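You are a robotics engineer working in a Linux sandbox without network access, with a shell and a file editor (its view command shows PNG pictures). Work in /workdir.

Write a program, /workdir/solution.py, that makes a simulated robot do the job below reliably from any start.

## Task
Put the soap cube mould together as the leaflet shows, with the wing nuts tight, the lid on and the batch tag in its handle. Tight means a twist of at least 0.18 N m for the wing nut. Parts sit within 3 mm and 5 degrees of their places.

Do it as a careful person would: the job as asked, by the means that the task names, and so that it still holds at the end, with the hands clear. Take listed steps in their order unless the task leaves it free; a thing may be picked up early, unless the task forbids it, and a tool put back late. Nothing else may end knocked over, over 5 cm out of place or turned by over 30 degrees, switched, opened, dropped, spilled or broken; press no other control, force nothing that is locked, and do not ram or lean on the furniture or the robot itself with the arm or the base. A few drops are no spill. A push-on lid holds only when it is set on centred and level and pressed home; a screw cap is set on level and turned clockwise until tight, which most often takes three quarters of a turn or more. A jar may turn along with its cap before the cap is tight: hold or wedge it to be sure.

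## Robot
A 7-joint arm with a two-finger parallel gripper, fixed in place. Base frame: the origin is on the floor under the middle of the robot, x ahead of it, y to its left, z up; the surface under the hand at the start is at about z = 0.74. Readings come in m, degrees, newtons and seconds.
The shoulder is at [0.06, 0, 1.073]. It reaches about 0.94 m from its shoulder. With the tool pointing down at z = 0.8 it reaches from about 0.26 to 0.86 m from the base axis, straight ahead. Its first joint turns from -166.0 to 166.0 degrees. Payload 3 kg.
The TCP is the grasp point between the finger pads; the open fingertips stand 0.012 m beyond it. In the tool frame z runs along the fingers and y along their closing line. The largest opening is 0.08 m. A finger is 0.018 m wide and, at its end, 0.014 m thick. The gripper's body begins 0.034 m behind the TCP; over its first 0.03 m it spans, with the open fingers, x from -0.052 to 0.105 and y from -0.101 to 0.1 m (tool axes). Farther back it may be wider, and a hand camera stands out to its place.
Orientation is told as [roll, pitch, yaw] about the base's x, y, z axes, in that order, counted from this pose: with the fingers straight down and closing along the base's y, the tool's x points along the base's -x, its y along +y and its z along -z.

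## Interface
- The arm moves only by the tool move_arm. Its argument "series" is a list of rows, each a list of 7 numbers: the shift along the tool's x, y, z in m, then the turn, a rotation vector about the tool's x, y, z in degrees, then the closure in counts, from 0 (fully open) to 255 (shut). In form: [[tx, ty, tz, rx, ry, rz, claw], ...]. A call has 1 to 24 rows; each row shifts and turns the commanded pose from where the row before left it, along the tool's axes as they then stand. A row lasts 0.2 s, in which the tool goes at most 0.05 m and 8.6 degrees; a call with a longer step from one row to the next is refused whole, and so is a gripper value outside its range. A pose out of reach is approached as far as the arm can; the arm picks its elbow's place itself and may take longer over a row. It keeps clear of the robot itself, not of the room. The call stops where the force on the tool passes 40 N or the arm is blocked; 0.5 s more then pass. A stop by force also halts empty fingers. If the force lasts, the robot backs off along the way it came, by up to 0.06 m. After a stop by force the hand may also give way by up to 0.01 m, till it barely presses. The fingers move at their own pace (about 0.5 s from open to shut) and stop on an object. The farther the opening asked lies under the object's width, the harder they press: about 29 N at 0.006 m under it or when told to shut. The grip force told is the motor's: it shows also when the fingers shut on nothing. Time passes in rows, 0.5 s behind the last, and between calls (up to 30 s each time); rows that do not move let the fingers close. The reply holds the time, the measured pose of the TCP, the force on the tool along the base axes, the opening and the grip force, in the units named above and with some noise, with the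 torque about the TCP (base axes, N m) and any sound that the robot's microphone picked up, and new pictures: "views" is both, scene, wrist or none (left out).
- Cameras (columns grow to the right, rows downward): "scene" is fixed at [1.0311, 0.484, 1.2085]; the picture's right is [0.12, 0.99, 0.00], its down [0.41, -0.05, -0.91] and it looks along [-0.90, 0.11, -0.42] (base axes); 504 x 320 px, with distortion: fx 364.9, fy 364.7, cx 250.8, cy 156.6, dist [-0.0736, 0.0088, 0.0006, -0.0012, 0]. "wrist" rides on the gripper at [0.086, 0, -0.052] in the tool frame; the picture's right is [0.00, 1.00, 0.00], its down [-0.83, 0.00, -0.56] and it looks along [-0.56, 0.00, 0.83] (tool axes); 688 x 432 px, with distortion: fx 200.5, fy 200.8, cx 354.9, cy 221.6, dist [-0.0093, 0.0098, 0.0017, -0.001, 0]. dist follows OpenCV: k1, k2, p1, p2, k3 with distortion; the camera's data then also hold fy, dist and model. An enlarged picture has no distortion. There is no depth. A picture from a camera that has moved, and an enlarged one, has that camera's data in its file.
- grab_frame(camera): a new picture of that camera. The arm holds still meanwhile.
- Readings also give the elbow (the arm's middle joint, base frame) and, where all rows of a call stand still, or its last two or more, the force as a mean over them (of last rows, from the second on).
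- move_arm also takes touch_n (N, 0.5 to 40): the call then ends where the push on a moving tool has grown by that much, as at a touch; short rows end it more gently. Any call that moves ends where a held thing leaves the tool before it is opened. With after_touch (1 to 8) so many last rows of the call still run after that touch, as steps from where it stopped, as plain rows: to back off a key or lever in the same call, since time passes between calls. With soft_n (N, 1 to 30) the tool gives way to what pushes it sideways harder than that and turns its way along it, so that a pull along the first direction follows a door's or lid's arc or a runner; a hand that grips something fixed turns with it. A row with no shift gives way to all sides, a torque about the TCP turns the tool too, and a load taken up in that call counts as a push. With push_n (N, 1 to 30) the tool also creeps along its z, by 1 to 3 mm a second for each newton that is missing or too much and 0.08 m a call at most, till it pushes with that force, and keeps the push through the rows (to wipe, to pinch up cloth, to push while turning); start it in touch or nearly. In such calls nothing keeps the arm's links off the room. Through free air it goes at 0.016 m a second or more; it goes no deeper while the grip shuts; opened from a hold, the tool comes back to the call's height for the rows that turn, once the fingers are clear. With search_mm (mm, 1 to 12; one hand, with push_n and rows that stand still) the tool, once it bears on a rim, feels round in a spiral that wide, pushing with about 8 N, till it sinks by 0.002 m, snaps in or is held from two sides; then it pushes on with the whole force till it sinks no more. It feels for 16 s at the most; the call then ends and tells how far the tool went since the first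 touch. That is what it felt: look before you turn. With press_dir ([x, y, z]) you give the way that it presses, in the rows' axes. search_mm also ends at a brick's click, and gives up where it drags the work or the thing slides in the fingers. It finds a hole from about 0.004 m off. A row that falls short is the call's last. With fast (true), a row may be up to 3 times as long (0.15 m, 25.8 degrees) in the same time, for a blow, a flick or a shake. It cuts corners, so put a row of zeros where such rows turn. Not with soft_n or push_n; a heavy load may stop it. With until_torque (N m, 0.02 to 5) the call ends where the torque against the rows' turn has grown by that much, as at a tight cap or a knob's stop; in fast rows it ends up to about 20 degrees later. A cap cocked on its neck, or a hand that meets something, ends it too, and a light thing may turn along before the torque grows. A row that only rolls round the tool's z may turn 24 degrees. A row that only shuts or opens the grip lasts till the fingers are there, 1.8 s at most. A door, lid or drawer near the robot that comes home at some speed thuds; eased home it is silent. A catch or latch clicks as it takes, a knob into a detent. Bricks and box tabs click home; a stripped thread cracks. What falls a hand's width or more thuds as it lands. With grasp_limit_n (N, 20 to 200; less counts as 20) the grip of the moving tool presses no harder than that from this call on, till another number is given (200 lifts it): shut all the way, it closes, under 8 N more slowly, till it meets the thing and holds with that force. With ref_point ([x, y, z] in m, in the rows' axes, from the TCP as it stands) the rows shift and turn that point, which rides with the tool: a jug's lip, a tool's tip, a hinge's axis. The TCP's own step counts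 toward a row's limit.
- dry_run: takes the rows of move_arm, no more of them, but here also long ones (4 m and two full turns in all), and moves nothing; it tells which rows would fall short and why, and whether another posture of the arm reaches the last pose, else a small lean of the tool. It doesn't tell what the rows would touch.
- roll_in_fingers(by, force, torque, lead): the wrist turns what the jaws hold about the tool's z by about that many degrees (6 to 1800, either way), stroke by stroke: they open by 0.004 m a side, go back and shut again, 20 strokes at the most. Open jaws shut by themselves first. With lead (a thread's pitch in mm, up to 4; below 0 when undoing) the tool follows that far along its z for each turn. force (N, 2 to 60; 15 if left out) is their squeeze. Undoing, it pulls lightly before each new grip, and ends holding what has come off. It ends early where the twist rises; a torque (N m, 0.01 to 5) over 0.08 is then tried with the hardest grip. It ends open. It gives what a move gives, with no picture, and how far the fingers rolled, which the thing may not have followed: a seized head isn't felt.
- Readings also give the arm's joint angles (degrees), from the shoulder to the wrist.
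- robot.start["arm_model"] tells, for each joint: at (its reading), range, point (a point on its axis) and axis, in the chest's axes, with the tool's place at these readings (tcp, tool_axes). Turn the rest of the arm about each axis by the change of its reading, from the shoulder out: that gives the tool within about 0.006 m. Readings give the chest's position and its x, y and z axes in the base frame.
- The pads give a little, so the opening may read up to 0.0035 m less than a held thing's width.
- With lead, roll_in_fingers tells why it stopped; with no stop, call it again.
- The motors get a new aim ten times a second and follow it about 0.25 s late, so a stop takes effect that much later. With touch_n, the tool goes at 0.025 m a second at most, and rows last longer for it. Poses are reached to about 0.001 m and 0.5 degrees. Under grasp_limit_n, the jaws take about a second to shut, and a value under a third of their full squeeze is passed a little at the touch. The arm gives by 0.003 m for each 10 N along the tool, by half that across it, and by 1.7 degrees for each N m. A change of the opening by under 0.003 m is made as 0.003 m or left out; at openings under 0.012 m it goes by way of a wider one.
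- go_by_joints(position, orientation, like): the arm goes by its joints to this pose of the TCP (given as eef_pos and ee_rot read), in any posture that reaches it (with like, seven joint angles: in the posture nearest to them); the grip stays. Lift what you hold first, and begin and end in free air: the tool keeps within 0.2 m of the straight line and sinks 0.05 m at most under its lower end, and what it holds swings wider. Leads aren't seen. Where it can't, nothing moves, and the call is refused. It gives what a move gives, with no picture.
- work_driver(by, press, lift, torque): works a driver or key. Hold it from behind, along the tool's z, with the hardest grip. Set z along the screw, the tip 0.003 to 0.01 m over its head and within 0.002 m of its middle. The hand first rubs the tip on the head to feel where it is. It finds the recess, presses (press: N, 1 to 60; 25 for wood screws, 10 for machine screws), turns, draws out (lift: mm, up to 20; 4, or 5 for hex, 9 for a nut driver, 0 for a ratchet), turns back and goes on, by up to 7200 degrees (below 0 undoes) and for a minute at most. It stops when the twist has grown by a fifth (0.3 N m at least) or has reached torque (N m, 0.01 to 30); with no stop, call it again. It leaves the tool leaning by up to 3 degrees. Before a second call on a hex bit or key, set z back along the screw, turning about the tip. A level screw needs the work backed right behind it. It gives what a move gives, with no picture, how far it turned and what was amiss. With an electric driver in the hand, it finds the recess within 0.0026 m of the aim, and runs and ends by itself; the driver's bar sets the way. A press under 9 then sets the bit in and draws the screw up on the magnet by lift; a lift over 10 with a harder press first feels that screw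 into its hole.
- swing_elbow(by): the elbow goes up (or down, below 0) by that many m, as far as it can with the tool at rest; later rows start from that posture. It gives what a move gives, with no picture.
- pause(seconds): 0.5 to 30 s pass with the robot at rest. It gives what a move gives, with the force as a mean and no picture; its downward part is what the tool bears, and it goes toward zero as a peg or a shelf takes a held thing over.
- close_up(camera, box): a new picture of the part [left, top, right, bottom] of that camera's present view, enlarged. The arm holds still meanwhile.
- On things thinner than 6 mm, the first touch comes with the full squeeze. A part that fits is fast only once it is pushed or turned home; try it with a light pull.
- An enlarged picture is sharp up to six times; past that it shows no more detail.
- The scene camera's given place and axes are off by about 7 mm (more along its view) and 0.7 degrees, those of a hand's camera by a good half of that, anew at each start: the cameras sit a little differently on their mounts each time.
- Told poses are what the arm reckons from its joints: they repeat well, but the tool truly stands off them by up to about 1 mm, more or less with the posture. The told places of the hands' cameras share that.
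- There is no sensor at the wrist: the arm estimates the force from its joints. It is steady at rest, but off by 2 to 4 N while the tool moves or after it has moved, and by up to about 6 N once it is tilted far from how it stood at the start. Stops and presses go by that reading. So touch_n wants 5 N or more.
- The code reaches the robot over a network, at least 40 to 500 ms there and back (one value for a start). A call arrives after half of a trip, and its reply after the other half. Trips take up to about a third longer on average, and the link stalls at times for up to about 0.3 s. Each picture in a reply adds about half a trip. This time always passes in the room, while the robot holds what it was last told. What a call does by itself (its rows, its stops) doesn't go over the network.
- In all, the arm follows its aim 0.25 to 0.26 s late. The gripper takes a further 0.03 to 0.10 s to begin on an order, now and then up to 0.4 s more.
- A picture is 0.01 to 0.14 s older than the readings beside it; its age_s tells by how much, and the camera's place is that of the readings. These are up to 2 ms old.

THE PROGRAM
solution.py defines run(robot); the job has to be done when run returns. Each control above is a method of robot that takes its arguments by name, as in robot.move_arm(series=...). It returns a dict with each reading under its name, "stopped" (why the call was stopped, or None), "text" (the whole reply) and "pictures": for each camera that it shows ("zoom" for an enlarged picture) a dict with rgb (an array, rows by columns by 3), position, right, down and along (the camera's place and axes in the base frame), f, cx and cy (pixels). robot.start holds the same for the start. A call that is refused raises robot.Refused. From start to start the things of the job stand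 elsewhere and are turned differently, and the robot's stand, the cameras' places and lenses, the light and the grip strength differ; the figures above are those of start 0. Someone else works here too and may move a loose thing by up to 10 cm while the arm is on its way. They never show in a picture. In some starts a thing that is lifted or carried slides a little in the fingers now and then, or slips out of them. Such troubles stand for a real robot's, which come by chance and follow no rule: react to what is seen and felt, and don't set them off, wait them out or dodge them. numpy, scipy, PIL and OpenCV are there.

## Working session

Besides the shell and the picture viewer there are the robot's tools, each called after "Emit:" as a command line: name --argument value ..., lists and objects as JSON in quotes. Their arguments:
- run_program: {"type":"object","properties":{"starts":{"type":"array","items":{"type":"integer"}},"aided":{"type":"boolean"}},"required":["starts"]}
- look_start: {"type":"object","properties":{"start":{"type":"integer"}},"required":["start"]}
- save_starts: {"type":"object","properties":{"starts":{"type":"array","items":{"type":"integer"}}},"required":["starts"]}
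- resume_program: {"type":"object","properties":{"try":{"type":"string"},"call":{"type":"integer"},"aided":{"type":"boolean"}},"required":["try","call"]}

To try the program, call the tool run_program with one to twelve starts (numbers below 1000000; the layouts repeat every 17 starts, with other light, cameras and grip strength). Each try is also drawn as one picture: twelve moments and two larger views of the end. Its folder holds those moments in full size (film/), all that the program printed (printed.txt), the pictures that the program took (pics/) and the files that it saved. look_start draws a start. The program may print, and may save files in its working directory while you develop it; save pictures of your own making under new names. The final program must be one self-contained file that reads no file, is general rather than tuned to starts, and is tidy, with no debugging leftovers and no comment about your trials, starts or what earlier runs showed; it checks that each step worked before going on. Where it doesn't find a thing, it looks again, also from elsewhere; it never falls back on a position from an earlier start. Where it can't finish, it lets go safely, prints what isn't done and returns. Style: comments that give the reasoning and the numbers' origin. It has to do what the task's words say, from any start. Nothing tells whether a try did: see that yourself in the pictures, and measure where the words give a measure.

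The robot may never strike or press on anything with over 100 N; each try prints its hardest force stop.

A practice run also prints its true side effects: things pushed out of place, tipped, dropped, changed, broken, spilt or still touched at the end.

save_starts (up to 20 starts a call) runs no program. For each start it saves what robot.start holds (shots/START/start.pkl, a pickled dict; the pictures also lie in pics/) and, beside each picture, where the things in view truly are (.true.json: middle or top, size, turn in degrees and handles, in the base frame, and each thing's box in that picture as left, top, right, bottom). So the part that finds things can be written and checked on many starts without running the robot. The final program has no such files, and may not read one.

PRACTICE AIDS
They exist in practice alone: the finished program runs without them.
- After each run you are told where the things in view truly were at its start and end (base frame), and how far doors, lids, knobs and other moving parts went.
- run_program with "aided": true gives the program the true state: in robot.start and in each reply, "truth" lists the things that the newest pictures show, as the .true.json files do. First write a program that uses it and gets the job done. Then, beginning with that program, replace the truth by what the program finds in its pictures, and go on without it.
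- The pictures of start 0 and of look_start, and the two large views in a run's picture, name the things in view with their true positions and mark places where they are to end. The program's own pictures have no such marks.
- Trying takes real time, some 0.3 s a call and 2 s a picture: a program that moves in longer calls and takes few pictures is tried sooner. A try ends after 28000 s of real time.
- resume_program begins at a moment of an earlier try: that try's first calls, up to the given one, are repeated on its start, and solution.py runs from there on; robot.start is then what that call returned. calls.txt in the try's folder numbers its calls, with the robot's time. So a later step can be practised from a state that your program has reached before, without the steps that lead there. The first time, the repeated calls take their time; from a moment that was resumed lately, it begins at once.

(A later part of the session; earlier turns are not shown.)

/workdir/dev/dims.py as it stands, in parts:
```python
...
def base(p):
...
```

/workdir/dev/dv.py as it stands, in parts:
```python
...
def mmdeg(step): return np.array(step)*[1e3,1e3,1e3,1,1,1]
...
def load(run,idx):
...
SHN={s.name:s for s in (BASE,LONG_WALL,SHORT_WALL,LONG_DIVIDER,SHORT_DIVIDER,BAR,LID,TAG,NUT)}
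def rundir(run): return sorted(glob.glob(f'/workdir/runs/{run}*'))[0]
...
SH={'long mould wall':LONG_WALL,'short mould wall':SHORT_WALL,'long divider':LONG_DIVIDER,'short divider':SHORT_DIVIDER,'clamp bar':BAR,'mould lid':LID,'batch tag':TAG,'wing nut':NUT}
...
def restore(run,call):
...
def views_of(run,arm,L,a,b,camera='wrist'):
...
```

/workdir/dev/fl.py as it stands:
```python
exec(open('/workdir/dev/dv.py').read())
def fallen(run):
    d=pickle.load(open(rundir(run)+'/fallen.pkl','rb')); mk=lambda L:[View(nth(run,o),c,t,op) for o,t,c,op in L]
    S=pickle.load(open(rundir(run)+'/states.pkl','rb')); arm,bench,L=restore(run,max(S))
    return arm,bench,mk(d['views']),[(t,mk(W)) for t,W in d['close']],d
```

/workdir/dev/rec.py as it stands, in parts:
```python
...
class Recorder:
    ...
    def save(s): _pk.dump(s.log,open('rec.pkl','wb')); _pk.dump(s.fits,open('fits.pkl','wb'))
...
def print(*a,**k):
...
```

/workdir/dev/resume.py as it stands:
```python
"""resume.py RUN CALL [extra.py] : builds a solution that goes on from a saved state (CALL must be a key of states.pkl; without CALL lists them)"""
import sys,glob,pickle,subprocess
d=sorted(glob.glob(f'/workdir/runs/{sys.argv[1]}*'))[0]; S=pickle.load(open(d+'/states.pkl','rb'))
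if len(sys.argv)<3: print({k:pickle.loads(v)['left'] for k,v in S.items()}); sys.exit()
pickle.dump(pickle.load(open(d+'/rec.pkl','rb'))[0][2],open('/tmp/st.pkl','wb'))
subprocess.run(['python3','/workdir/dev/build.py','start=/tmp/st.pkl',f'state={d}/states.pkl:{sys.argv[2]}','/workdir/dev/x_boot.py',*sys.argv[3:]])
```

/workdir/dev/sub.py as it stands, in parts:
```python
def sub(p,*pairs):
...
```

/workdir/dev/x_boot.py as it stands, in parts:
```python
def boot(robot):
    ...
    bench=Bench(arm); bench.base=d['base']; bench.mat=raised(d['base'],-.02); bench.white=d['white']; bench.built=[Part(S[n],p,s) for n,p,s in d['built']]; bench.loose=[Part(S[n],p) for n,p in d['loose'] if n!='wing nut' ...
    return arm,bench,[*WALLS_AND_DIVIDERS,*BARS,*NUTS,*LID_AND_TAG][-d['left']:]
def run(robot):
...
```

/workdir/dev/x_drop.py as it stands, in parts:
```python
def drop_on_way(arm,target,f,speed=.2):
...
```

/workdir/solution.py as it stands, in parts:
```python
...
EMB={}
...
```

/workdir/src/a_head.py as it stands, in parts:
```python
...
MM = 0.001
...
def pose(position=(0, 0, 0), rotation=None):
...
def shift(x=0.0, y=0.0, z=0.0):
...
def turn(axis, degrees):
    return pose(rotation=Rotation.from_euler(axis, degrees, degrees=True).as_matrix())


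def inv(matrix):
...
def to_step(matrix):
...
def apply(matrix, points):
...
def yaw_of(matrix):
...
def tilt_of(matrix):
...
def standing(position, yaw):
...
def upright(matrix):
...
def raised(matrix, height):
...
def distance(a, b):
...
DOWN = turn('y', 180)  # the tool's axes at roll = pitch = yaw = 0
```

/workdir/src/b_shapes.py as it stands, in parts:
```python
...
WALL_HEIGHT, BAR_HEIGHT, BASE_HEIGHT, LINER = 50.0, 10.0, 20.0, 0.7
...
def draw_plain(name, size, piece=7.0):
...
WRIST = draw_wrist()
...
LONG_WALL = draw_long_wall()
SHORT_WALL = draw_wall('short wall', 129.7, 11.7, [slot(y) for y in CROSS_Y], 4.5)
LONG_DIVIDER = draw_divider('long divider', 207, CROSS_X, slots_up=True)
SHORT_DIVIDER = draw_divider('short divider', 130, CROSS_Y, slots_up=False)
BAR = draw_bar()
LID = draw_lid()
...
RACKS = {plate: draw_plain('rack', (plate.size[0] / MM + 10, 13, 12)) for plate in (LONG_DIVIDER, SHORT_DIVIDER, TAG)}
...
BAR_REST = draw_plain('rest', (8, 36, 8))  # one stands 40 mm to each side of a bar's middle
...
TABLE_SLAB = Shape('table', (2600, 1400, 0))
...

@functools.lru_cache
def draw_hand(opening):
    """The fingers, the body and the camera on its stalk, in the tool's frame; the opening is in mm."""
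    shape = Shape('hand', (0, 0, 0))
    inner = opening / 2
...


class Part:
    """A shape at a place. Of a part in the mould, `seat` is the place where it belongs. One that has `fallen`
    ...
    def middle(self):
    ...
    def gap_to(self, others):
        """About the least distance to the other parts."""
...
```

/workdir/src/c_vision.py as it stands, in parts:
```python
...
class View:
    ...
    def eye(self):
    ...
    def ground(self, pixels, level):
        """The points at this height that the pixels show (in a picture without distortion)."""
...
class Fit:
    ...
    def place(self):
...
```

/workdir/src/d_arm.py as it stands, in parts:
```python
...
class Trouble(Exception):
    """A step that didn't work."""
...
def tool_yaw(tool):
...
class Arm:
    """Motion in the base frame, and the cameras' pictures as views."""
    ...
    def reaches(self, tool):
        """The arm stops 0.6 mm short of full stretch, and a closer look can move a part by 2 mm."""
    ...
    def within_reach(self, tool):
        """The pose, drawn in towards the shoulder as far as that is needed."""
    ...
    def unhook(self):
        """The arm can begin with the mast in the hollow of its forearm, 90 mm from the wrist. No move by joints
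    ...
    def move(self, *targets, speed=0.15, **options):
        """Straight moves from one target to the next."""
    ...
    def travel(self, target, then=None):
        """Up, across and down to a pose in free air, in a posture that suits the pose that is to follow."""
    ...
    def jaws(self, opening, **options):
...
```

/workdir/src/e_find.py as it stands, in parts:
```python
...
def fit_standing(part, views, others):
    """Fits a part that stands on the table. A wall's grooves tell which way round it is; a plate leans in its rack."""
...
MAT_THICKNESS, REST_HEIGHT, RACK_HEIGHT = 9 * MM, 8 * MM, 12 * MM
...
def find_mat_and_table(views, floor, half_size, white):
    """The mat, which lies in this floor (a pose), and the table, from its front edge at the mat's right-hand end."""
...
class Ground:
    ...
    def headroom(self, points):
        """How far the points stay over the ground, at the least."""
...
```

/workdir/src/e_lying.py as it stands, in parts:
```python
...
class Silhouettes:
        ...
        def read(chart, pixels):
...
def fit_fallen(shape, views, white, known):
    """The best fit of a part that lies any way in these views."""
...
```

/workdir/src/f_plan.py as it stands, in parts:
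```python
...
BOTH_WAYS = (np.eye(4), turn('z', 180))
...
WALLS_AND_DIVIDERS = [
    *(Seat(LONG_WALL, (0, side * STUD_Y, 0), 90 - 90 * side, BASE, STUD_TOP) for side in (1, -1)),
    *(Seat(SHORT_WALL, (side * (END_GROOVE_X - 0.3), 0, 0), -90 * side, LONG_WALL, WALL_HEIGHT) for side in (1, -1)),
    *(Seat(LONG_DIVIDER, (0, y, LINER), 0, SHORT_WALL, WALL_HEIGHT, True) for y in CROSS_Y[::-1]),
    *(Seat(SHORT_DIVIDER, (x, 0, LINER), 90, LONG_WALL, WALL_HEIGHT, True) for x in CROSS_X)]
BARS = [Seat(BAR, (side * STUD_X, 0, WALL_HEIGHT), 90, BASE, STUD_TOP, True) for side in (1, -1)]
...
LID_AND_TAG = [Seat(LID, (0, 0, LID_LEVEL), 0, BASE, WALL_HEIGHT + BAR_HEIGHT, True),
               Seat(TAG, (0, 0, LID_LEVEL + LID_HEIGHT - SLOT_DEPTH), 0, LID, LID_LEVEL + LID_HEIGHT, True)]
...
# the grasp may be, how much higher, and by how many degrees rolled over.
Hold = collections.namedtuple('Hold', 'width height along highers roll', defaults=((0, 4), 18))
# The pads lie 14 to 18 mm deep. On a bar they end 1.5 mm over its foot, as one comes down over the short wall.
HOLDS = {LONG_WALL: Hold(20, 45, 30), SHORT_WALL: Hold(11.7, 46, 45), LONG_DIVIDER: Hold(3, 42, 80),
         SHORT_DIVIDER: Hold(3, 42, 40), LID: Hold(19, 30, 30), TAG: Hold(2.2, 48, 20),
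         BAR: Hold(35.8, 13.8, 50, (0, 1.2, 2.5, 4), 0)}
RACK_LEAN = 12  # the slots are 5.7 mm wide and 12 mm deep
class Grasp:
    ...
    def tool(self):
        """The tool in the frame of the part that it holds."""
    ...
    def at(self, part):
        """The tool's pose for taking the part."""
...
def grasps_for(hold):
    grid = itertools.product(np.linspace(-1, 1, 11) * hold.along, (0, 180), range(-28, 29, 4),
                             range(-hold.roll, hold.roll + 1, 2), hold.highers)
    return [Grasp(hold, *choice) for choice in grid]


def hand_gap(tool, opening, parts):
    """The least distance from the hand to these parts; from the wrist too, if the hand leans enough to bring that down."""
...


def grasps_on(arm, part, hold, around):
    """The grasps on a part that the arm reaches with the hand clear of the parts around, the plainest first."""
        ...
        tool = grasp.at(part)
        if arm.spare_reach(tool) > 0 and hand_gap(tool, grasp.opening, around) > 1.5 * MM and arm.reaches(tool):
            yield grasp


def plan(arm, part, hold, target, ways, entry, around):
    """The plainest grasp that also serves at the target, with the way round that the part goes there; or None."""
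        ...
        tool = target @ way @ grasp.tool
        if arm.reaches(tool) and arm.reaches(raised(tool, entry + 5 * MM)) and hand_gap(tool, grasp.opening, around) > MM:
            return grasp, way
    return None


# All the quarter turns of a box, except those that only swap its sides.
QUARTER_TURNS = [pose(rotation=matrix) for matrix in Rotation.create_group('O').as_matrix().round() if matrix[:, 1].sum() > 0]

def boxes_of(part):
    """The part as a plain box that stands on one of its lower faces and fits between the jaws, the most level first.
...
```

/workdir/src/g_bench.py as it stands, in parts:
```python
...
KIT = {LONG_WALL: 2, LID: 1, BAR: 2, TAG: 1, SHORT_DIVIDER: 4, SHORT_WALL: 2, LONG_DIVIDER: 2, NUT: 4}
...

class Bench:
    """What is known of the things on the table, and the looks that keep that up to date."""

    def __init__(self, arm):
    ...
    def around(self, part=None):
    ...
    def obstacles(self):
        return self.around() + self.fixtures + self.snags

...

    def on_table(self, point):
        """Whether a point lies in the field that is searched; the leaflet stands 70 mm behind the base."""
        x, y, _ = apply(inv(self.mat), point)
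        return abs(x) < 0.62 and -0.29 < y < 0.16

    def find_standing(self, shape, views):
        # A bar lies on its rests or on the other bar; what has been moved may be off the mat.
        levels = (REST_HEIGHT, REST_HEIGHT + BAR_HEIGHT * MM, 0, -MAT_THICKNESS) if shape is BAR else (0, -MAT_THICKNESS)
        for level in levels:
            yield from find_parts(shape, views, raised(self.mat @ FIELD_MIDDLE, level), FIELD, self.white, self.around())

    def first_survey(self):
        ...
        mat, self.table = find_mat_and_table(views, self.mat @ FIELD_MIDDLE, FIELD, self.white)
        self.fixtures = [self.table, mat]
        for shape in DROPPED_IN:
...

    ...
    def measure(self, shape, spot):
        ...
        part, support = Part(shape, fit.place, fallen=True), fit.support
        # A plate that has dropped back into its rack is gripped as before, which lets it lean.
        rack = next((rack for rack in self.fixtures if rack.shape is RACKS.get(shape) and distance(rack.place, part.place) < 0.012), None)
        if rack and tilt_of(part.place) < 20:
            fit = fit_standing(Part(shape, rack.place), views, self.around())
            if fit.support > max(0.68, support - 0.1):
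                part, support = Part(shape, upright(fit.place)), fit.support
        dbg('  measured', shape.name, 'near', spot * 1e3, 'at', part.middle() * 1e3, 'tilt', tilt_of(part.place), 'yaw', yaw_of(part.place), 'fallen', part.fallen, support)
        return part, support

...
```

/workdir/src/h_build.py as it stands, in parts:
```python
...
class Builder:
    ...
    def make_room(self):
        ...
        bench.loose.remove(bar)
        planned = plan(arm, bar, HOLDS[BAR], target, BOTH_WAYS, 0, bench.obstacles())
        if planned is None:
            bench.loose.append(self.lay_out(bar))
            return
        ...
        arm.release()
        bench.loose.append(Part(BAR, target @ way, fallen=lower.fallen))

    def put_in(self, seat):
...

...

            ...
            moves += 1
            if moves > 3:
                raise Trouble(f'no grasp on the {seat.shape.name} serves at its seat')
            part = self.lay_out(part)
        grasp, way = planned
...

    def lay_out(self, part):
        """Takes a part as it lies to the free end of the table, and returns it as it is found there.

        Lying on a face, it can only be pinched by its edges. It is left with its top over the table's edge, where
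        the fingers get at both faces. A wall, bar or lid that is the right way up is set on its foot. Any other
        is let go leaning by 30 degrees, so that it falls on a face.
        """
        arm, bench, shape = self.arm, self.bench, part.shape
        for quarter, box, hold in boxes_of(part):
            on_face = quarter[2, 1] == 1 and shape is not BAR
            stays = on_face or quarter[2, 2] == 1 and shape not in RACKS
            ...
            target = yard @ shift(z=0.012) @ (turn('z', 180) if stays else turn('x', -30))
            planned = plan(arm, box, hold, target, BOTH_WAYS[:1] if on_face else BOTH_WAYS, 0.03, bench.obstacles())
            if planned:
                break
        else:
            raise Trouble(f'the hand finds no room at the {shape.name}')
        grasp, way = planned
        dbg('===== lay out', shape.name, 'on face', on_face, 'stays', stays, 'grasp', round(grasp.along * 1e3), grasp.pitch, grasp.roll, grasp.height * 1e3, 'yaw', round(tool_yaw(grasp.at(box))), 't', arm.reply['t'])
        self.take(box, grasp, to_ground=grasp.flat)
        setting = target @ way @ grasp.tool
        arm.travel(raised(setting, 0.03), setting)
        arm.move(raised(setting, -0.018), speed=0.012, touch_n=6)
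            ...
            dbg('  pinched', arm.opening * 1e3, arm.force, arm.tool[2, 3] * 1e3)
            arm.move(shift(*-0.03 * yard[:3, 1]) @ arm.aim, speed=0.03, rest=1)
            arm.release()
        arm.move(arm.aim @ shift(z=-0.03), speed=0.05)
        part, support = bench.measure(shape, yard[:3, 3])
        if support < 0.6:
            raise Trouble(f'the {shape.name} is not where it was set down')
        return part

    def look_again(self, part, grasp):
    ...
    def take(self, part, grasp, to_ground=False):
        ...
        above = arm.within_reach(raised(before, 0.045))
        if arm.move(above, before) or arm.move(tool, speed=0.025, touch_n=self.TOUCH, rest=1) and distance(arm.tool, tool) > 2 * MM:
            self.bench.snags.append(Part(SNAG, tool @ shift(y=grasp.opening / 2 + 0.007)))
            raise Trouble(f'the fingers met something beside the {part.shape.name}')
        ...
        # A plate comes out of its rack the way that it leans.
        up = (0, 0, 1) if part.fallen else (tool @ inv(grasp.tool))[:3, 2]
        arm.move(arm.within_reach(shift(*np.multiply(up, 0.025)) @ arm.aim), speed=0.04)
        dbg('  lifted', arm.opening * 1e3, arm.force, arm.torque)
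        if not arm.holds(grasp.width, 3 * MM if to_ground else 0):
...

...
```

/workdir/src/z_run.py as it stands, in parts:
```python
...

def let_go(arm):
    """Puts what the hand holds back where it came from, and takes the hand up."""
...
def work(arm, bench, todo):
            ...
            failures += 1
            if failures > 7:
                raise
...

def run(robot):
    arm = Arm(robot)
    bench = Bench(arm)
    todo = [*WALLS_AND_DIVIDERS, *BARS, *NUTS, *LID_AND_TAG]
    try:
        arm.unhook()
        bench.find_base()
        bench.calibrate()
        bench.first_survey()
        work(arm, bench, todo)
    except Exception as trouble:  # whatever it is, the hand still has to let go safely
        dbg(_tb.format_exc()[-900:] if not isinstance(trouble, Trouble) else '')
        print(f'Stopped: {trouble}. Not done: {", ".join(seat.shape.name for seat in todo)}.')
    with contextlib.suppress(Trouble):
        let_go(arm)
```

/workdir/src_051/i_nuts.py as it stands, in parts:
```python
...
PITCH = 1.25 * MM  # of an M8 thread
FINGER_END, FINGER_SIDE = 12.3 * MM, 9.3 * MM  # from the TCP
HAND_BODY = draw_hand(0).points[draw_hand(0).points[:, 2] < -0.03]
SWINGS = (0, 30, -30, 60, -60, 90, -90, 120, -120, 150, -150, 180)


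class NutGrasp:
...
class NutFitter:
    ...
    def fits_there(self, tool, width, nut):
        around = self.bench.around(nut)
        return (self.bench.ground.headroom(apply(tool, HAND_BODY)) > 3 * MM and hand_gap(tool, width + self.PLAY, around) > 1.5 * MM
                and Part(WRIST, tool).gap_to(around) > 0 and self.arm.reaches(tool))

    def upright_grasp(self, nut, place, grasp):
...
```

```bash
cd /workdir && cat > /tmp/e.py <<'E'
exec(open('/workdir/dev/sub.py').read())
sub('src/g_bench.py',
('''    def find_standing(self, shape, views):
        # A bar lies on its rests or on the other bar; what has been moved may be off the mat.
        levels = (REST_HEIGHT, REST_HEIGHT + BAR_HEIGHT * MM, 0, -MAT_THICKNESS) if shape is BAR else (0, -MAT_THICKNESS)
        for level in levels:
''','''    def find_standing(self, shape, views):
        for level in levels_of(shape):
'''),
('''

class Bench:''','''

def levels_of(shape):
    """Where a part may stand, over the mat. A bar lies on its rests or on the other bar; anything may be off the mat."""
    return (REST_HEIGHT, REST_HEIGHT + BAR_HEIGHT * MM, 0, -MAT_THICKNESS) if shape is BAR else (0, -MAT_THICKNESS)


class Bench:'''),
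('''        # A plate that has dropped back into its rack is gripped as before, which lets it lean.
        rack = next((rack for rack in self.fixtures if rack.shape is RACKS.get(shape) and distance(rack.place, part.place) < 0.012), None)
        if rack and tilt_of(part.place) < 20:
            fit = fit_standing(Part(shape, rack.place), views, self.around())
            if fit.support > max(0.68, support - 0.1):
                part, support = Part(shape, upright(fit.place)), fit.support
''','''        # Where it stands on its foot, or a plate in its rack, a fit that knows this is the finer one.
        level = self.mat[2, 3] + min(levels_of(shape), key=lambda level: abs(self.mat[2, 3] + level - part.place[2, 3]))
        racked = any(rack.shape is RACKS.get(shape) and distance(rack.place, part.place) < 0.012 for rack in self.fixtures)
        if tilt_of(part.place) < 5 and abs(level - part.place[2, 3]) < 0.004 and (racked or shape not in RACKS):
            fit = fit_standing(Part(shape, standing((*part.place[:2, 3], level), yaw_of(part.place))), views, self.around())
            if fit.support > support - 0.07:
                part, support = Part(shape, upright(fit.place)), max(fit.support, support)
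'''))
sub('src/h_build.py',
("""        planned = plan(arm, bar, HOLDS[BAR], target, BOTH_WAYS, 0, bench.obstacles())
        if planned is None:
""","""        planned = not lower.fallen and plan(arm, bar, HOLDS[BAR], target, BOTH_WAYS, 0, bench.obstacles())
        if not planned:
"""),(", fallen=lower.fallen))","))"),
('''    def lay_out(self, part):
        """Takes a part as it lies to the free end of the table, and returns it as it is found there.
''','''    def plan_lay_out(self, part):
        """How to take a part as it lies to the free end of the table.
'''),
('''        is let go leaning by 30 degrees, so that it falls on a face.
        """
        arm, bench, shape = self.arm, self.bench, part.shape
''','''        is let go leaning by 30 degrees, so that it falls on a face.
        Returns the part as a box, the grasp, the tool's pose for setting it down, and whether it lies on a face.
        """
        bench, shape = self.bench, part.shape
'''),
('''            planned = plan(arm, box, hold, target, BOTH_WAYS[:1] if on_face else BOTH_WAYS, 0.03, bench.obstacles())
            if planned:
                break
        else:
            raise Trouble(f'the hand finds no room at the {shape.name}')
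        grasp, way = planned
        dbg('===== lay out', shape.name, 'on face', on_face, 'stays', stays, 'grasp', round(grasp.along * 1e3), grasp.pitch, grasp.roll, grasp.height * 1e3, 'yaw', round(tool_yaw(grasp.at(box))), 't', arm.reply['t'])
        self.take(box, grasp, to_ground=grasp.flat)
        setting = target @ way @ grasp.tool
''','''            if planned := plan(self.arm, box, hold, target, BOTH_WAYS[:1] if on_face else BOTH_WAYS, 0.03, bench.obstacles()):
                grasp, way = planned
                dbg('===== lay out', shape.name, 'on face', on_face, 'stays', stays, 'grasp', round(grasp.along * 1e3), grasp.pitch, grasp.roll, grasp.height * 1e3, 'yaw', round(tool_yaw(grasp.at(box))))
                return box, grasp, target @ way @ grasp.tool, on_face
        raise Trouble(f'the hand finds no room at the {shape.name}')

    def lay_out(self, part):
        """Moves a part that no grasp takes to its seat as it lies. Returns it as it is found afterwards."""
        arm, bench = self.arm, self.bench
        box, grasp, setting, on_face = self.plan_lay_out(part)
        self.take(box, grasp, to_ground=grasp.flat)
'''),
("-0.03 * yard[:3, 1]","-0.03 * bench.table.place[:3, 1]"),
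("""        part, support = bench.measure(shape, yard[:3, 3])
        if support < 0.6:
            raise Trouble(f'the {shape.name} is not where it was set down')
        return part
""","""        found, support = bench.measure(part.shape, (setting @ inv(grasp.tool))[:3, 3])
        if support < 0.6:
            raise Trouble(f'the {part.shape.name} is not where it was set down')
        return found
"""),
("""        if arm.move(above, before) or arm.move(tool, speed=0.025, touch_n=self.TOUCH, rest=1) and distance(arm.tool, tool) > 2 * MM:
""","""        # The room round a fallen part is less well known, so there the whole way down ends at a touch.
        stopped = arm.move(above, before, **({'touch_n': 1.5 * self.TOUCH} if part.fallen else {}))
        if stopped or arm.move(tool, speed=0.025, touch_n=self.TOUCH, rest=1) and distance(arm.tool, tool) > 2 * MM:
"""),
("""        up = (0, 0, 1) if part.fallen else (tool @ inv(grasp.tool))[:3, 2]
        arm.move(arm.within_reach(shift(*np.multiply(up, 0.025)) @ arm.aim), speed=0.04)
""","""        held = tool @ inv(grasp.tool)
        up = (held if part.shape in RACKS and tilt_of(held) < 20 else np.eye(4))[:3, 2]
        arm.move(arm.within_reach(shift(*0.025 * up) @ arm.aim), speed=0.04)
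"""))
open('dev/dv.py','a').write('''
def add_fixtures(run,arm,bench,L):
    S=pickle.load(open(rundir(run)+'/states.pkl','rb')); k=min(S); s=pickle.loads(S[k]); V=views_of(run,arm,L,0,k)
    if len(V)>40 or not s['built']==[]: pass
    V=[v for v in V if abs(tilt_of(v.tool@DOWN)-20)<1 and v.eye[2]>1.09][-5:] if not s['built'] else V
    floor=raised(s['base'],-.02); bench.mat=floor
    mat,bench.table=find_mat_and_table(V,floor@FIELD_MIDDLE,FIELD,bench.white); bench.fixtures=[bench.table,mat]
    for n,p in s['loose']:
        sh=SHN[n]; foot=raised(p,floor[2,3]-p[2,3])
        if sh in RACKS: bench.fixtures.append(Part(RACKS[sh],foot))
        elif sh is BAR: bench.fixtures+=[Part(BAR_REST,foot@shift(x)) for x in (-.04,.04)]
''')
E
python3 /tmp/e.py; python3 dev/build.py; cat > dev/t47.py <<'E'
exec(open('/workdir/dev/fl.py').read())
import os
cache=pickle.load(open('/tmp/fallen_cache.pkl','rb')) if os.path.exists('/tmp/fallen_cache.pkl') else {}
def dbg(*a): 
    if 'lay out' in a[0]: print('  ',*a[2:],end=' ')
for run in sorted(glob.glob('/workdir/runs/049*')+glob.glob('/workdir/runs/050*'))[int(sys.argv[1])::2]:
    run=os.path.basename(run); arm,bench,V,C,d=fallen(run); keep=list(bench.loose)
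    S=pickle.load(open(rundir(run)+'/states.pkl','rb')); s=pickle.loads(S[min(S)])
    mat,bench.table=find_mat_and_table(V[:5],bench.mat@FIELD_MIDDLE,FIELD,bench.white); bench.fixtures=[bench.table,mat]
    for n,p in s['loose']:
        sh=SHN[n]; foot=raised(p,bench.mat[2,3]-p[2,3])
        if sh in RACKS: bench.fixtures.append(Part(RACKS[sh],foot))
        elif sh is BAR: bench.fixtures+=[Part(BAR_REST,foot@shift(x)) for x in (-.04,.04)]
    B=Builder(arm,bench)
    for i,(t,W) in enumerate(C):
        if not W or t['name'] not in SH: continue
        sh=SH[t['name']]; f=f'/tmp/fc_{run}_{i}.npy'
        if not os.path.exists(f): np.save(f,fit_fallen(sh,W,bench.white,bench.around()).place)
        part=Part(sh,np.load(f),fallen=True)
        seat=next(s for s in [*WALLS_AND_DIVIDERS,*BARS,*LID_AND_TAG][::-1] if s.shape is sh); t0=time.time()
        print(run[9:],sh.name,'tilt %.0f'%tilt_of(part.place),'rel',(apply(inv(bench.base),part.middle())*1e3).round(),'r %.2f'%np.linalg.norm(part.middle()[:2]-(.06,0)),end=' ')
        pl=plan(arm,part,HOLDS[sh],bench.base@seat.place,seat.ways,seat.entry,bench.obstacles())
        if pl: g=pl[0]; print('DIRECT',round(g.along*1e3),g.pitch,g.roll,round(g.height*1e3),end=' ')
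        else:
            try: B.plan_lay_out(part)
            except Trouble: print('NONE',end=' ')
        print('%.0fs'%(time.time()-t0),flush=True)
E
export OMP_NUM_THREADS=1 OPENBLAS_NUM_THREADS=1; (timeout 560 python3 dev/t47.py 0 > /tmp/a.txt 2>&1 & timeout 560 python3 dev/t47.py 1 > /tmp/b.txt 2>&1; wait); cat /tmp/a.txt /tmp/b.txt | sed 's/  */ /g' | sort -k2,3
```

```text
1 batch tag tilt 89 rel [13. 2. 1.] r 0.63 on face True stays True grasp 0 0 0 14.3 yaw 156 1s
10 batch tag tilt 90 rel [148. -33. 1.] r 0.73 on face True stays True grasp 5 0 0 14.3 yaw -180 1s
11 batch tag tilt 103 rel [189. -60. -2.] r 0.65 NONE 91s
12 batch tag tilt 90 rel [196. -76. -6.] r 0.65 on face True stays True grasp 0 0 0 14.3 yaw -174 1s
13 batch tag tilt 8 rel [ 369. -182. 5.] r 0.72 DIRECT 0 0 0 48 0s
15 batch tag tilt 90 rel [101. -24. 52.] r 0.62 on face True stays True grasp 0 0 0 14.3 yaw 1 1s
3 batch tag tilt 176 rel [105. -79. 26.] r 0.62 NONE 81s
5 batch tag tilt 14 rel [ 271. -133. 12.] r 0.60 DIRECT -8 0 0 48 0s
8 batch tag tilt 90 rel [ 234. -103. 13.] r 0.66 on face True stays True grasp 0 -4 0 71.00000000000001 yaw 180 2s
10 clamp bar tilt 0 rel [ 28. -145. -6.] r 0.59 NONE 77s
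11 clamp bar tilt 2 rel [ 99. -117. -6.] r 0.55 on face False stays True grasp 74 4 0 14.3 yaw -177 11s
12 clamp bar tilt 42 rel [133. -19. 37.] r 0.67 DIRECT 0 8 0 15 4s
13 clamp bar tilt 17 rel [ 46. -109. -9.] r 0.63 NONE 105s
15 clamp bar tilt 1 rel [ -0. -196. 3.] r 0.44 DIRECT 0 0 0 14 0s
3 clamp bar tilt 1 rel [ 41. -132. -6.] r 0.55 NONE 77s
5 clamp bar tilt 5 rel [ 87. -47. 44.] r 0.60 on face False stays True grasp 59 0 0 14.3 yaw 9 8s
8 clamp bar tilt 1 rel [168. 7. 55.] r 0.74 DIRECT 0 0 0 14 0s
1 lid tilt 33 rel [-134. 23. 56.] r 0.65 DIRECT 30 0 -2 30 0s
10 lid tilt 0 rel [-342. 52. -2.] r 0.81 DIRECT -12 0 0 30 0s
11 lid tilt 0 rel [-252. 52. -3.] r 0.67 DIRECT 0 0 0 30 0s
12 lid tilt 5 rel [-56. 8. 75.] r 0.64 DIRECT 0 0 0 30 0s
13 lid tilt 37 rel [-169. 9. 54.] r 0.73 DIRECT 0 -12 0 30 12s
15 lid tilt 0 rel [-354. 94. -2.] r 0.79 DIRECT 0 0 0 30 0s
3 lid tilt 19 rel [-239. 30. 29.] r 0.74 DIRECT 0 0 0 30 0s
5 lid tilt 7 rel [-108. 6. 79.] r 0.62 DIRECT 0 0 0 30 0s
8 lid tilt 1 rel [-9. -5. 71.] r 0.70 DIRECT 0 0 0 30 0s
1 long divider tilt 62 rel [147. 51. 13.] r 0.72 on face True stays True grasp 18 0 -12 14.3 yaw -173 29s
10 long divider tilt 91 rel [104. 11. 52.] r 0.76 on face True stays True grasp 0 0 0 14.3 yaw -173 58s
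2 long divider tilt 93 rel [192. 26. 1.] r 0.81 on face True stays True grasp 18 4 0 14.3 yaw 175 38s
8 long divider tilt 23 rel [281. 37. -15.] r 0.81 DIRECT -64 -4 0 42 2s
1 long wall tilt 90 rel [ 61. -77. 11.] r 0.57 on face True stays True grasp 0 0 0 17.0 yaw 40 44s
2 long wall tilt 0 rel [-280. -105. 6.] r 0.64 DIRECT 0 0 0 45 0s
11 short divider tilt 79 rel [-50. 8. 50.] r 0.63 on face True stays True grasp 21 0 0 14.3 yaw 50 19s
12 short divider tilt 8 rel [268. -64. 3.] r 0.70 DIRECT 0 0 0 42 0s
15 short divider tilt 172 rel [-29. -15. 22.] r 0.61 on face False stays False grasp 0 -4 0 41.0 yaw -179 12s
2 short divider tilt 90 rel [-56. -11. 2.] r 0.72 on face True stays True grasp 0 0 0 14.3 yaw 88 16s
2 short wall tilt 39 rel [255. -54. 15.] r 0.76 DIRECT 9 4 4 46 0s
3 short wall tilt 26 rel [198. -2. 31.] r 0.72 DIRECT 0 0 0 46 0s
5 short wall tilt 27 rel [153. -18. 6.] r 0.65 DIRECT 0 -16 -2 46 2s
```

```bash
cd /workdir && cat > /tmp/e.py <<'E'
exec(open('/workdir/dev/sub.py').read())
sub('src/a_head.py',("    return pose(rotation=Rotation.from_euler(axis, degrees, degrees=True).as_matrix())",
"    return pose(rotation=cv2.Rodrigues(np.radians(degrees) * np.eye(3)['xyz'.index(axis)])[0])"))
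sub('src/b_shapes.py',("""def draw_hand(opening):""","""def draw_hand(opening):"""),
("""

@functools.lru_cache
def draw_hand""","""FINGER_END, FINGER_SIDE = 12.3 * MM, 9.3 * MM  # from the TCP


@functools.lru_cache
def draw_hand"""))
sub('src/i_nuts.py',("FINGER_END, FINGER_SIDE = 12.3 * MM, 9.3 * MM  # from the TCP\n",""),
("""        around = self.bench.around(nut)
        return (self.bench.ground.headroom(apply(tool, HAND_BODY)) > 3 * MM and hand_gap(tool, width + self.PLAY, around) > 1.5 * MM
                and Part(WRIST, tool).gap_to(around) > 0 and self.arm.reaches(tool))
""","""        return (self.bench.ground.headroom(apply(tool, HAND_BODY)) > 3 * MM
                and hand_clear(tool, width + self.PLAY, self.bench.around(nut) + self.bench.snags) and self.arm.reaches(tool))
"""))
s=open('src/f_plan.py').read()
a=s.index('def hand_gap'); b=s.index('def grasps_on')
s=s[:a]+'''def hand_clear(tool, opening, parts, margin=1.5 * MM):
    """Whether the hand keeps off these parts; the wrist too, if the hand leans enough to bring that down."""
    hand = Part(draw_hand(round(opening / MM)), tool)
    near = (part for part in parts if distance(part.place, tool) < 0.16 + part.shape.radii[2])
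    return (all(hand.gap_to([part]) > margin for part in near)
            and (not 28 < tilt_of(tool @ DOWN) < 70 or Part(WRIST, tool).gap_to(parts) > 0))


'''+s[b:]
open('src/f_plan.py','w').write(s)
sub('src/f_plan.py',("hand_gap(tool, grasp.opening, around) > 1.5 * MM","hand_clear(tool, grasp.opening, around)"),
("hand_gap(tool, grasp.opening, around) > MM","hand_clear(tool, grasp.opening, around, MM)"),
("'width height along highers roll', defaults=((0, 4), 18))","'width height along highers rolls', defaults=((0, 4), range(-18, 19, 2)))"),
("(0, 1.2, 2.5, 4), 0)","(0, 1.2, 2.5, 4), (0,))"),
("""range(-28, 29, 4),
                             range(-hold.roll, hold.roll + 1, 2), hold.highers)""","range(-28, 29, 4), hold.rolls, hold.highers)"))
sub('src/g_bench.py',("return self.around() + self.fixtures + self.snags","return self.fixtures + self.snags + self.around()"),
("self.fixtures = [self.table, mat]","self.fixtures = [mat, self.table]"))
sub('src/h_build.py',
("""        raise Trouble(f'the hand finds no room at the {shape.name}')

    def lay_out(self, part):
        \"\"\"Moves a part that no grasp takes to its seat as it lies. Returns it as it is found afterwards.\"\"\"
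        arm, bench = self.arm, self.bench
        box, grasp, setting, on_face = self.plan_lay_out(part)
""","""        return None

    def lay_out(self, box, grasp, setting, on_face):
        arm, bench = self.arm, self.bench
"""),
("""        found, support = bench.measure(part.shape, (setting @ inv(grasp.tool))[:3, 3])
        if support < 0.6:
            raise Trouble(f'the {part.shape.name} is not where it was set down')
        return found
""",'''        return (setting @ inv(grasp.tool))[:3, 3]

    def plan_drag(self, part):
        """The shortest slide that leaves room for a grasp on a part, and the tool's pose for pressing on its top."""
        arm, obstacles, boxes = self.arm, self.bench.obstacles(), list(boxes_of(part))
        dip = min(part.gap_to(obstacles), 0) - 2 * MM  # as measured, it may dip into what it lies on
        _, box, _ = boxes[0]
        top = [apply(box.place, box.shape.size * (along, 0, 1)) for along in (0, 0.2, -0.2, 0.4, -0.4)]
        presses = [standing(point, yaw) @ turn('y', lean) @ shift(-np.sign(lean) * FINGER_SIDE, 0, FINGER_END) @ DOWN
                   for point, lean, yaw in itertools.product(top, (0, 12, -12, 24, -24, 36, -36), range(0, 360, 15))]
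        presses = [tool for tool in presses if hand_clear(tool, 0, obstacles, MM) and arm.reaches(tool)]

        def moved(part, slide):
            return Part(part.shape, shift(*slide) @ part.place, fallen=True)

        def has_grasp(slide):
            return any(any(grasps_on(arm, moved(box, slide), hold._replace(highers=hold.highers[1:2], rolls=hold.rolls[::9]), obstacles))
                       for _, box, hold in boxes)

        for length, way in itertools.product(np.arange(0.03, 0.2, 0.015), range(0, 360, 15)) if presses else ():
            # It goes 10 mm farther than it has to.
            slides = np.outer(np.arange(0.01, length + 0.011, 0.005), turn('z', yaw_of(box.place) + way)[:3, 0])
            if (self.bench.on_table(part.middle() + slides[-1], 0.05) and all(moved(part, slide).gap_to(obstacles) > dip for slide in slides[::-2])
                    and has_grasp(slides[-3]) and has_grasp(slides[-1])):
                for tool in presses:
                    if all(hand_clear(shift(*slide) @ tool, 0, obstacles, MM) for slide in slides[::-3]) and arm.reaches(shift(*slides[-1]) @ tool):
                        dbg('===== drag', part.shape.name, 'by', slides[-1] * 1e3, 'lean', tilt_of(tool @ DOWN), 'yaw', tool_yaw(tool), 'at', apply(inv(box.place), tool[:3, 3]) * 1e3)
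                        return tool, slides[-1]
        return None

    def drag(self, tool, slide):
        """Slides a part along under the shut fingers, whose rubber holds it better than the ground does."""
        arm = self.arm
        arm.travel(arm.within_reach(raised(tool, 0.07)), tool)
        arm.jaws(0)
        arm.move(raised(tool, -0.005), speed=0.015, touch_n=6)
        dbg('  on top', mmdeg(to_step(inv(tool) @ arm.tool)), arm.force)
        arm.move(shift(*slide) @ arm.aim, speed=0.04, push_n=7)
        dbg('  dragged', (arm.tool[:3, 3] - tool[:3, 3]) * 1e3, arm.force)
        arm.aim = arm.tool
        arm.move(arm.within_reach(raised(arm.aim, 0.03)), speed=0.05)

    def rearrange(self, part):
        """Moves a part that no grasp takes to its seat as it lies. Returns it as it is found afterwards."""
        if planned := self.plan_lay_out(part):
            spot = self.lay_out(*planned)
        elif planned := self.plan_drag(part):
            self.drag(*planned)
            spot = part.middle() + planned[1]
        else:
            raise Trouble(f'the hand finds no room at the {part.shape.name}')
        found, support = self.bench.measure(part.shape, spot)
        if support < 0.6:
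            raise Trouble(f'the {part.shape.name} is not where it was moved to')
        return found
'''),
("bench.loose.append(self.lay_out(bar))","bench.loose.append(self.rearrange(bar))"),
("part = self.lay_out(part)","part = self.rearrange(part)"),("moves > 3","moves > 4"))
sub('src/g_bench.py',('''    def on_table(self, point):
        """Whether a point lies in the field that is searched; the leaflet stands 70 mm behind the base."""
        x, y, _ = apply(inv(self.mat), point)
        return abs(x) < 0.62 and -0.29 < y < 0.16
''','''    def on_table(self, point, margin=0.0):
        """Whether a point lies on the table and before the leaflet, which stands 70 mm behind the base."""
        x, y, _ = apply(inv(self.mat), point)
        return min(0.62 - abs(x), 0.16 - y, apply(inv(self.table.place), point)[1]) > margin
'''))
sub('dev/t47.py',("""            try: B.plan_lay_out(part)
            except Trouble: print('NONE',end=' ')
""","""            if not (B.plan_lay_out(part) or B.plan_drag(part)): print('NONE',end=' ')
"""),("if 'lay out' in a[0]: print('  ',*a[2:],end=' ')","if '====' in a[0]: print('  ',a[0][6:],*[round(float(x),1) if isinstance(x,float) else x for x in a[2:]],end=' ')"),("[bench.table,mat]","[mat,bench.table]"))
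sub('dev/dv.py',("[bench.table,mat]","[mat,bench.table]"))
E
python3 /tmp/e.py; python3 dev/build.py; export OMP_NUM_THREADS=1 OPENBLAS_NUM_THREADS=1; (timeout 560 python3 dev/t47.py 0 > /tmp/a.txt 2>&1 & timeout 560 python3 dev/t47.py 1 > /tmp/b.txt 2>&1; wait); cat /tmp/a.txt /tmp/b.txt | sed 's/  */ /g' | sort -k2,3 | grep -v DIRECT | cut -c1-200
```

```text
1 batch tag tilt 89 rel [13. 2. 1.] r 0.63 lay out on face True stays True grasp 0 0 0 14.3 yaw 156 1s
10 batch tag tilt 90 rel [148. -33. 1.] r 0.73 lay out on face True stays True grasp 5 0 0 14.3 yaw -180 1s
11 batch tag tilt 103 rel [189. -60. -2.] r 0.65 drag by [36.01 41.57 0. ] lean 12.0 yaw -15.0 at [-32.74 -8.38 14.76] 32s
12 batch tag tilt 90 rel [196. -76. -6.] r 0.65 lay out on face True stays True grasp 0 0 0 14.3 yaw -174 1s
15 batch tag tilt 90 rel [101. -24. 52.] r 0.62 lay out on face True stays True grasp 0 0 0 14.3 yaw 1 1s
3 batch tag tilt 176 rel [105. -79. 26.] r 0.62 drag by [-28.42 -28.15 0. ] lean 12.0 yaw 90.0 at [ 0.81 5.92 64.22] 69s
8 batch tag tilt 90 rel [ 234. -103. 13.] r 0.66 lay out on face True stays True grasp 0 -4 0 71.0 yaw 180 1s
10 clamp bar tilt 0 rel [ 28. -145. -6.] r 0.59 drag by [54.79 -4.76 0. ] lean 0.0 yaw 75.0 at [ 0.02 -0.02 22.3 ] 28s
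11 clamp bar tilt 2 rel [ 99. -117. -6.] r 0.55 lay out on face False stays True grasp 74 4 0 14.3 yaw -177 5s
13 clamp bar tilt 17 rel [ 46. -109. -9.] r 0.63 drag by [54.99 -1.14 0. ] lean 24.0 yaw 90.0 at [-0.07 7.64 23.39] 19s
3 clamp bar tilt 1 rel [ 41. -132. -6.] r 0.55 drag by [54.26 -8.97 0. ] lean 0.0 yaw 75.0 at [ 0.01 -0.15 22.3 ] 43s
5 clamp bar tilt 5 rel [ 87. -47. 44.] r 0.60 lay out on face False stays True grasp 59 0 0 14.3 yaw 9 6s
1 long divider tilt 62 rel [147. 51. 13.] r 0.72 lay out on face True stays True grasp 18 0 -12 14.3 yaw -173 17s
10 long divider tilt 91 rel [104. 11. 52.] r 0.76 lay out on face True stays True grasp 0 0 0 14.3 yaw -173 3s
2 long divider tilt 93 rel [192. 26. 1.] r 0.81 lay out on face True stays True grasp 18 4 0 14.3 yaw 175 3s
1 long wall tilt 90 rel [ 61. -77. 11.] r 0.57 lay out on face True stays True grasp 0 0 0 17.0 yaw 40 4s
11 short divider tilt 79 rel [-50. 8. 50.] r 0.63 lay out on face True stays True grasp 21 0 0 14.3 yaw 50 2s
15 short divider tilt 172 rel [-29. -15. 22.] r 0.61 lay out on face False stays False grasp 0 -4 0 41.0 yaw -179 2s
2 short divider tilt 90 rel [-56. -11. 2.] r 0.72 lay out on face True stays True grasp 0 0 0 14.3 yaw 88 2s
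```

```bash
cd /workdir && cat > /tmp/e.py <<'E'
exec(open('/workdir/dev/sub.py').read())
sub('src/z_run.py',("failures > 7","failures >= TRIES"),("def let_go(arm):","TRIES = 8  # at one seat, each after a new look at everything\n\n\ndef let_go(arm):"))
sub('dev/x_boot.py',("    return arm,bench,[","""    for p,f in zip([q for q in bench.loose],[f for (n,_),f in zip(d['loose'],d.get('fallen',[False]*99)) if n!='wing nut']): p.fallen=f
    for n,size,p in _pk.loads(EMB['fixtures']):
        sh=TABLE_SLAB if n=='table' else BAR_REST if n=='rest' else next(r for r in RACKS.values() if abs(r.size[0]-size[0])<.001) if n=='rack' else draw_plain(n,size/MM,25)
        bench.fixtures.append(Part(sh,p))
    bench.table=bench.fixtures[1]; bench.mat=raised(bench.fixtures[0].place,MAT_THICKNESS)@shift(y=.0615); bench.mat[2,3]=bench.base[2,3]-.02
    return arm,bench,["""))
open('dev/resume.py','w').write('''"""resume.py RUN CALL [extra.py] : builds a solution that goes on from a saved state (CALL must be a key of states.pkl; without CALL lists them)"""
import sys,glob,pickle,subprocess
d=sorted(glob.glob(f'/workdir/runs/{sys.argv[1]}*'))[0]; S=pickle.load(open(d+'/states.pkl','rb'))
if len(sys.argv)<3: print({k:pickle.loads(v)['left'] for k,v in S.items()}); sys.exit()
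pickle.dump(pickle.load(open(d+'/rec.pkl','rb'))[0][2],open('/tmp/st.pkl','wb'))
F=pickle.loads(S[int(sys.argv[2])]).get('fixtures')
if F is None:
    exec(open('/workdir/dev/dv.py').read()); arm,bench,L=restore(sys.argv[1],min(S)); add_fixtures(sys.argv[1],arm,bench,L); F=[(p.shape.name,p.shape.size,p.place) for p in bench.fixtures]
pickle.dump(F,open('/tmp/fx.pkl','wb'))
subprocess.run(['python3','/workdir/dev/build.py','start=/tmp/st.pkl',f'state={d}/states.pkl:{sys.argv[2]}','fixtures=/tmp/fx.pkl','/workdir/dev/x_boot.py',*sys.argv[3:]])
''')
open('dev/x_inject.py','w').write(open('dev/x_drop.py').read()+'''
TRIES=4
def run(robot):
    arm=Arm(robot); bench=Bench(arm); todo=[*WALLS_AND_DIVIDERS,*BARS,*LID_AND_TAG]
    rng=np.random.default_rng(int(abs(arm.tool[0,3])*1e4)+SEED)
    pending=[rng.choice([s for s in todo if s.shape is sh]) for sh in KINDS]
    _ins=Builder.insert
    def ins(self,seat,way,in_hand):
        if seat in pending:
            pending.remove(seat); load=arm.load
            drop_on_way(arm,bench.base@seat.place@way@inv(in_hand),rng.uniform(.05,.9)); arm.jaws(0); arm.load=load; raise Trouble('injected')
        return _ins(self,seat,way,in_hand)
    Builder.insert=ins
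    arm.unhook(); bench.find_base(); bench.calibrate(); bench.first_survey()
    while todo and pending:
        n=max(todo.index(s) for s in pending)+1; part=todo[:n]
        try: work(arm,bench,part)
        except Trouble as e:
            print('GAVE UP',part[0].shape.name,e); let_go(arm); s=part.pop(0); KIT[s.shape]-=1
            if s in pending: pending.remove(s)
            if s.shape in (LONG_WALL,SHORT_WALL,LID): break
        todo[:n]=part
    let_go(arm)
''')
open('/tmp/cfg.py','w').write("SEED=1; KINDS=(LONG_WALL,SHORT_WALL,LONG_DIVIDER,SHORT_DIVIDER)\n")
E
python3 /tmp/e.py; python3 dev/build.py /tmp/cfg.py dev/x_inject.py
```

```text
(no output)
```

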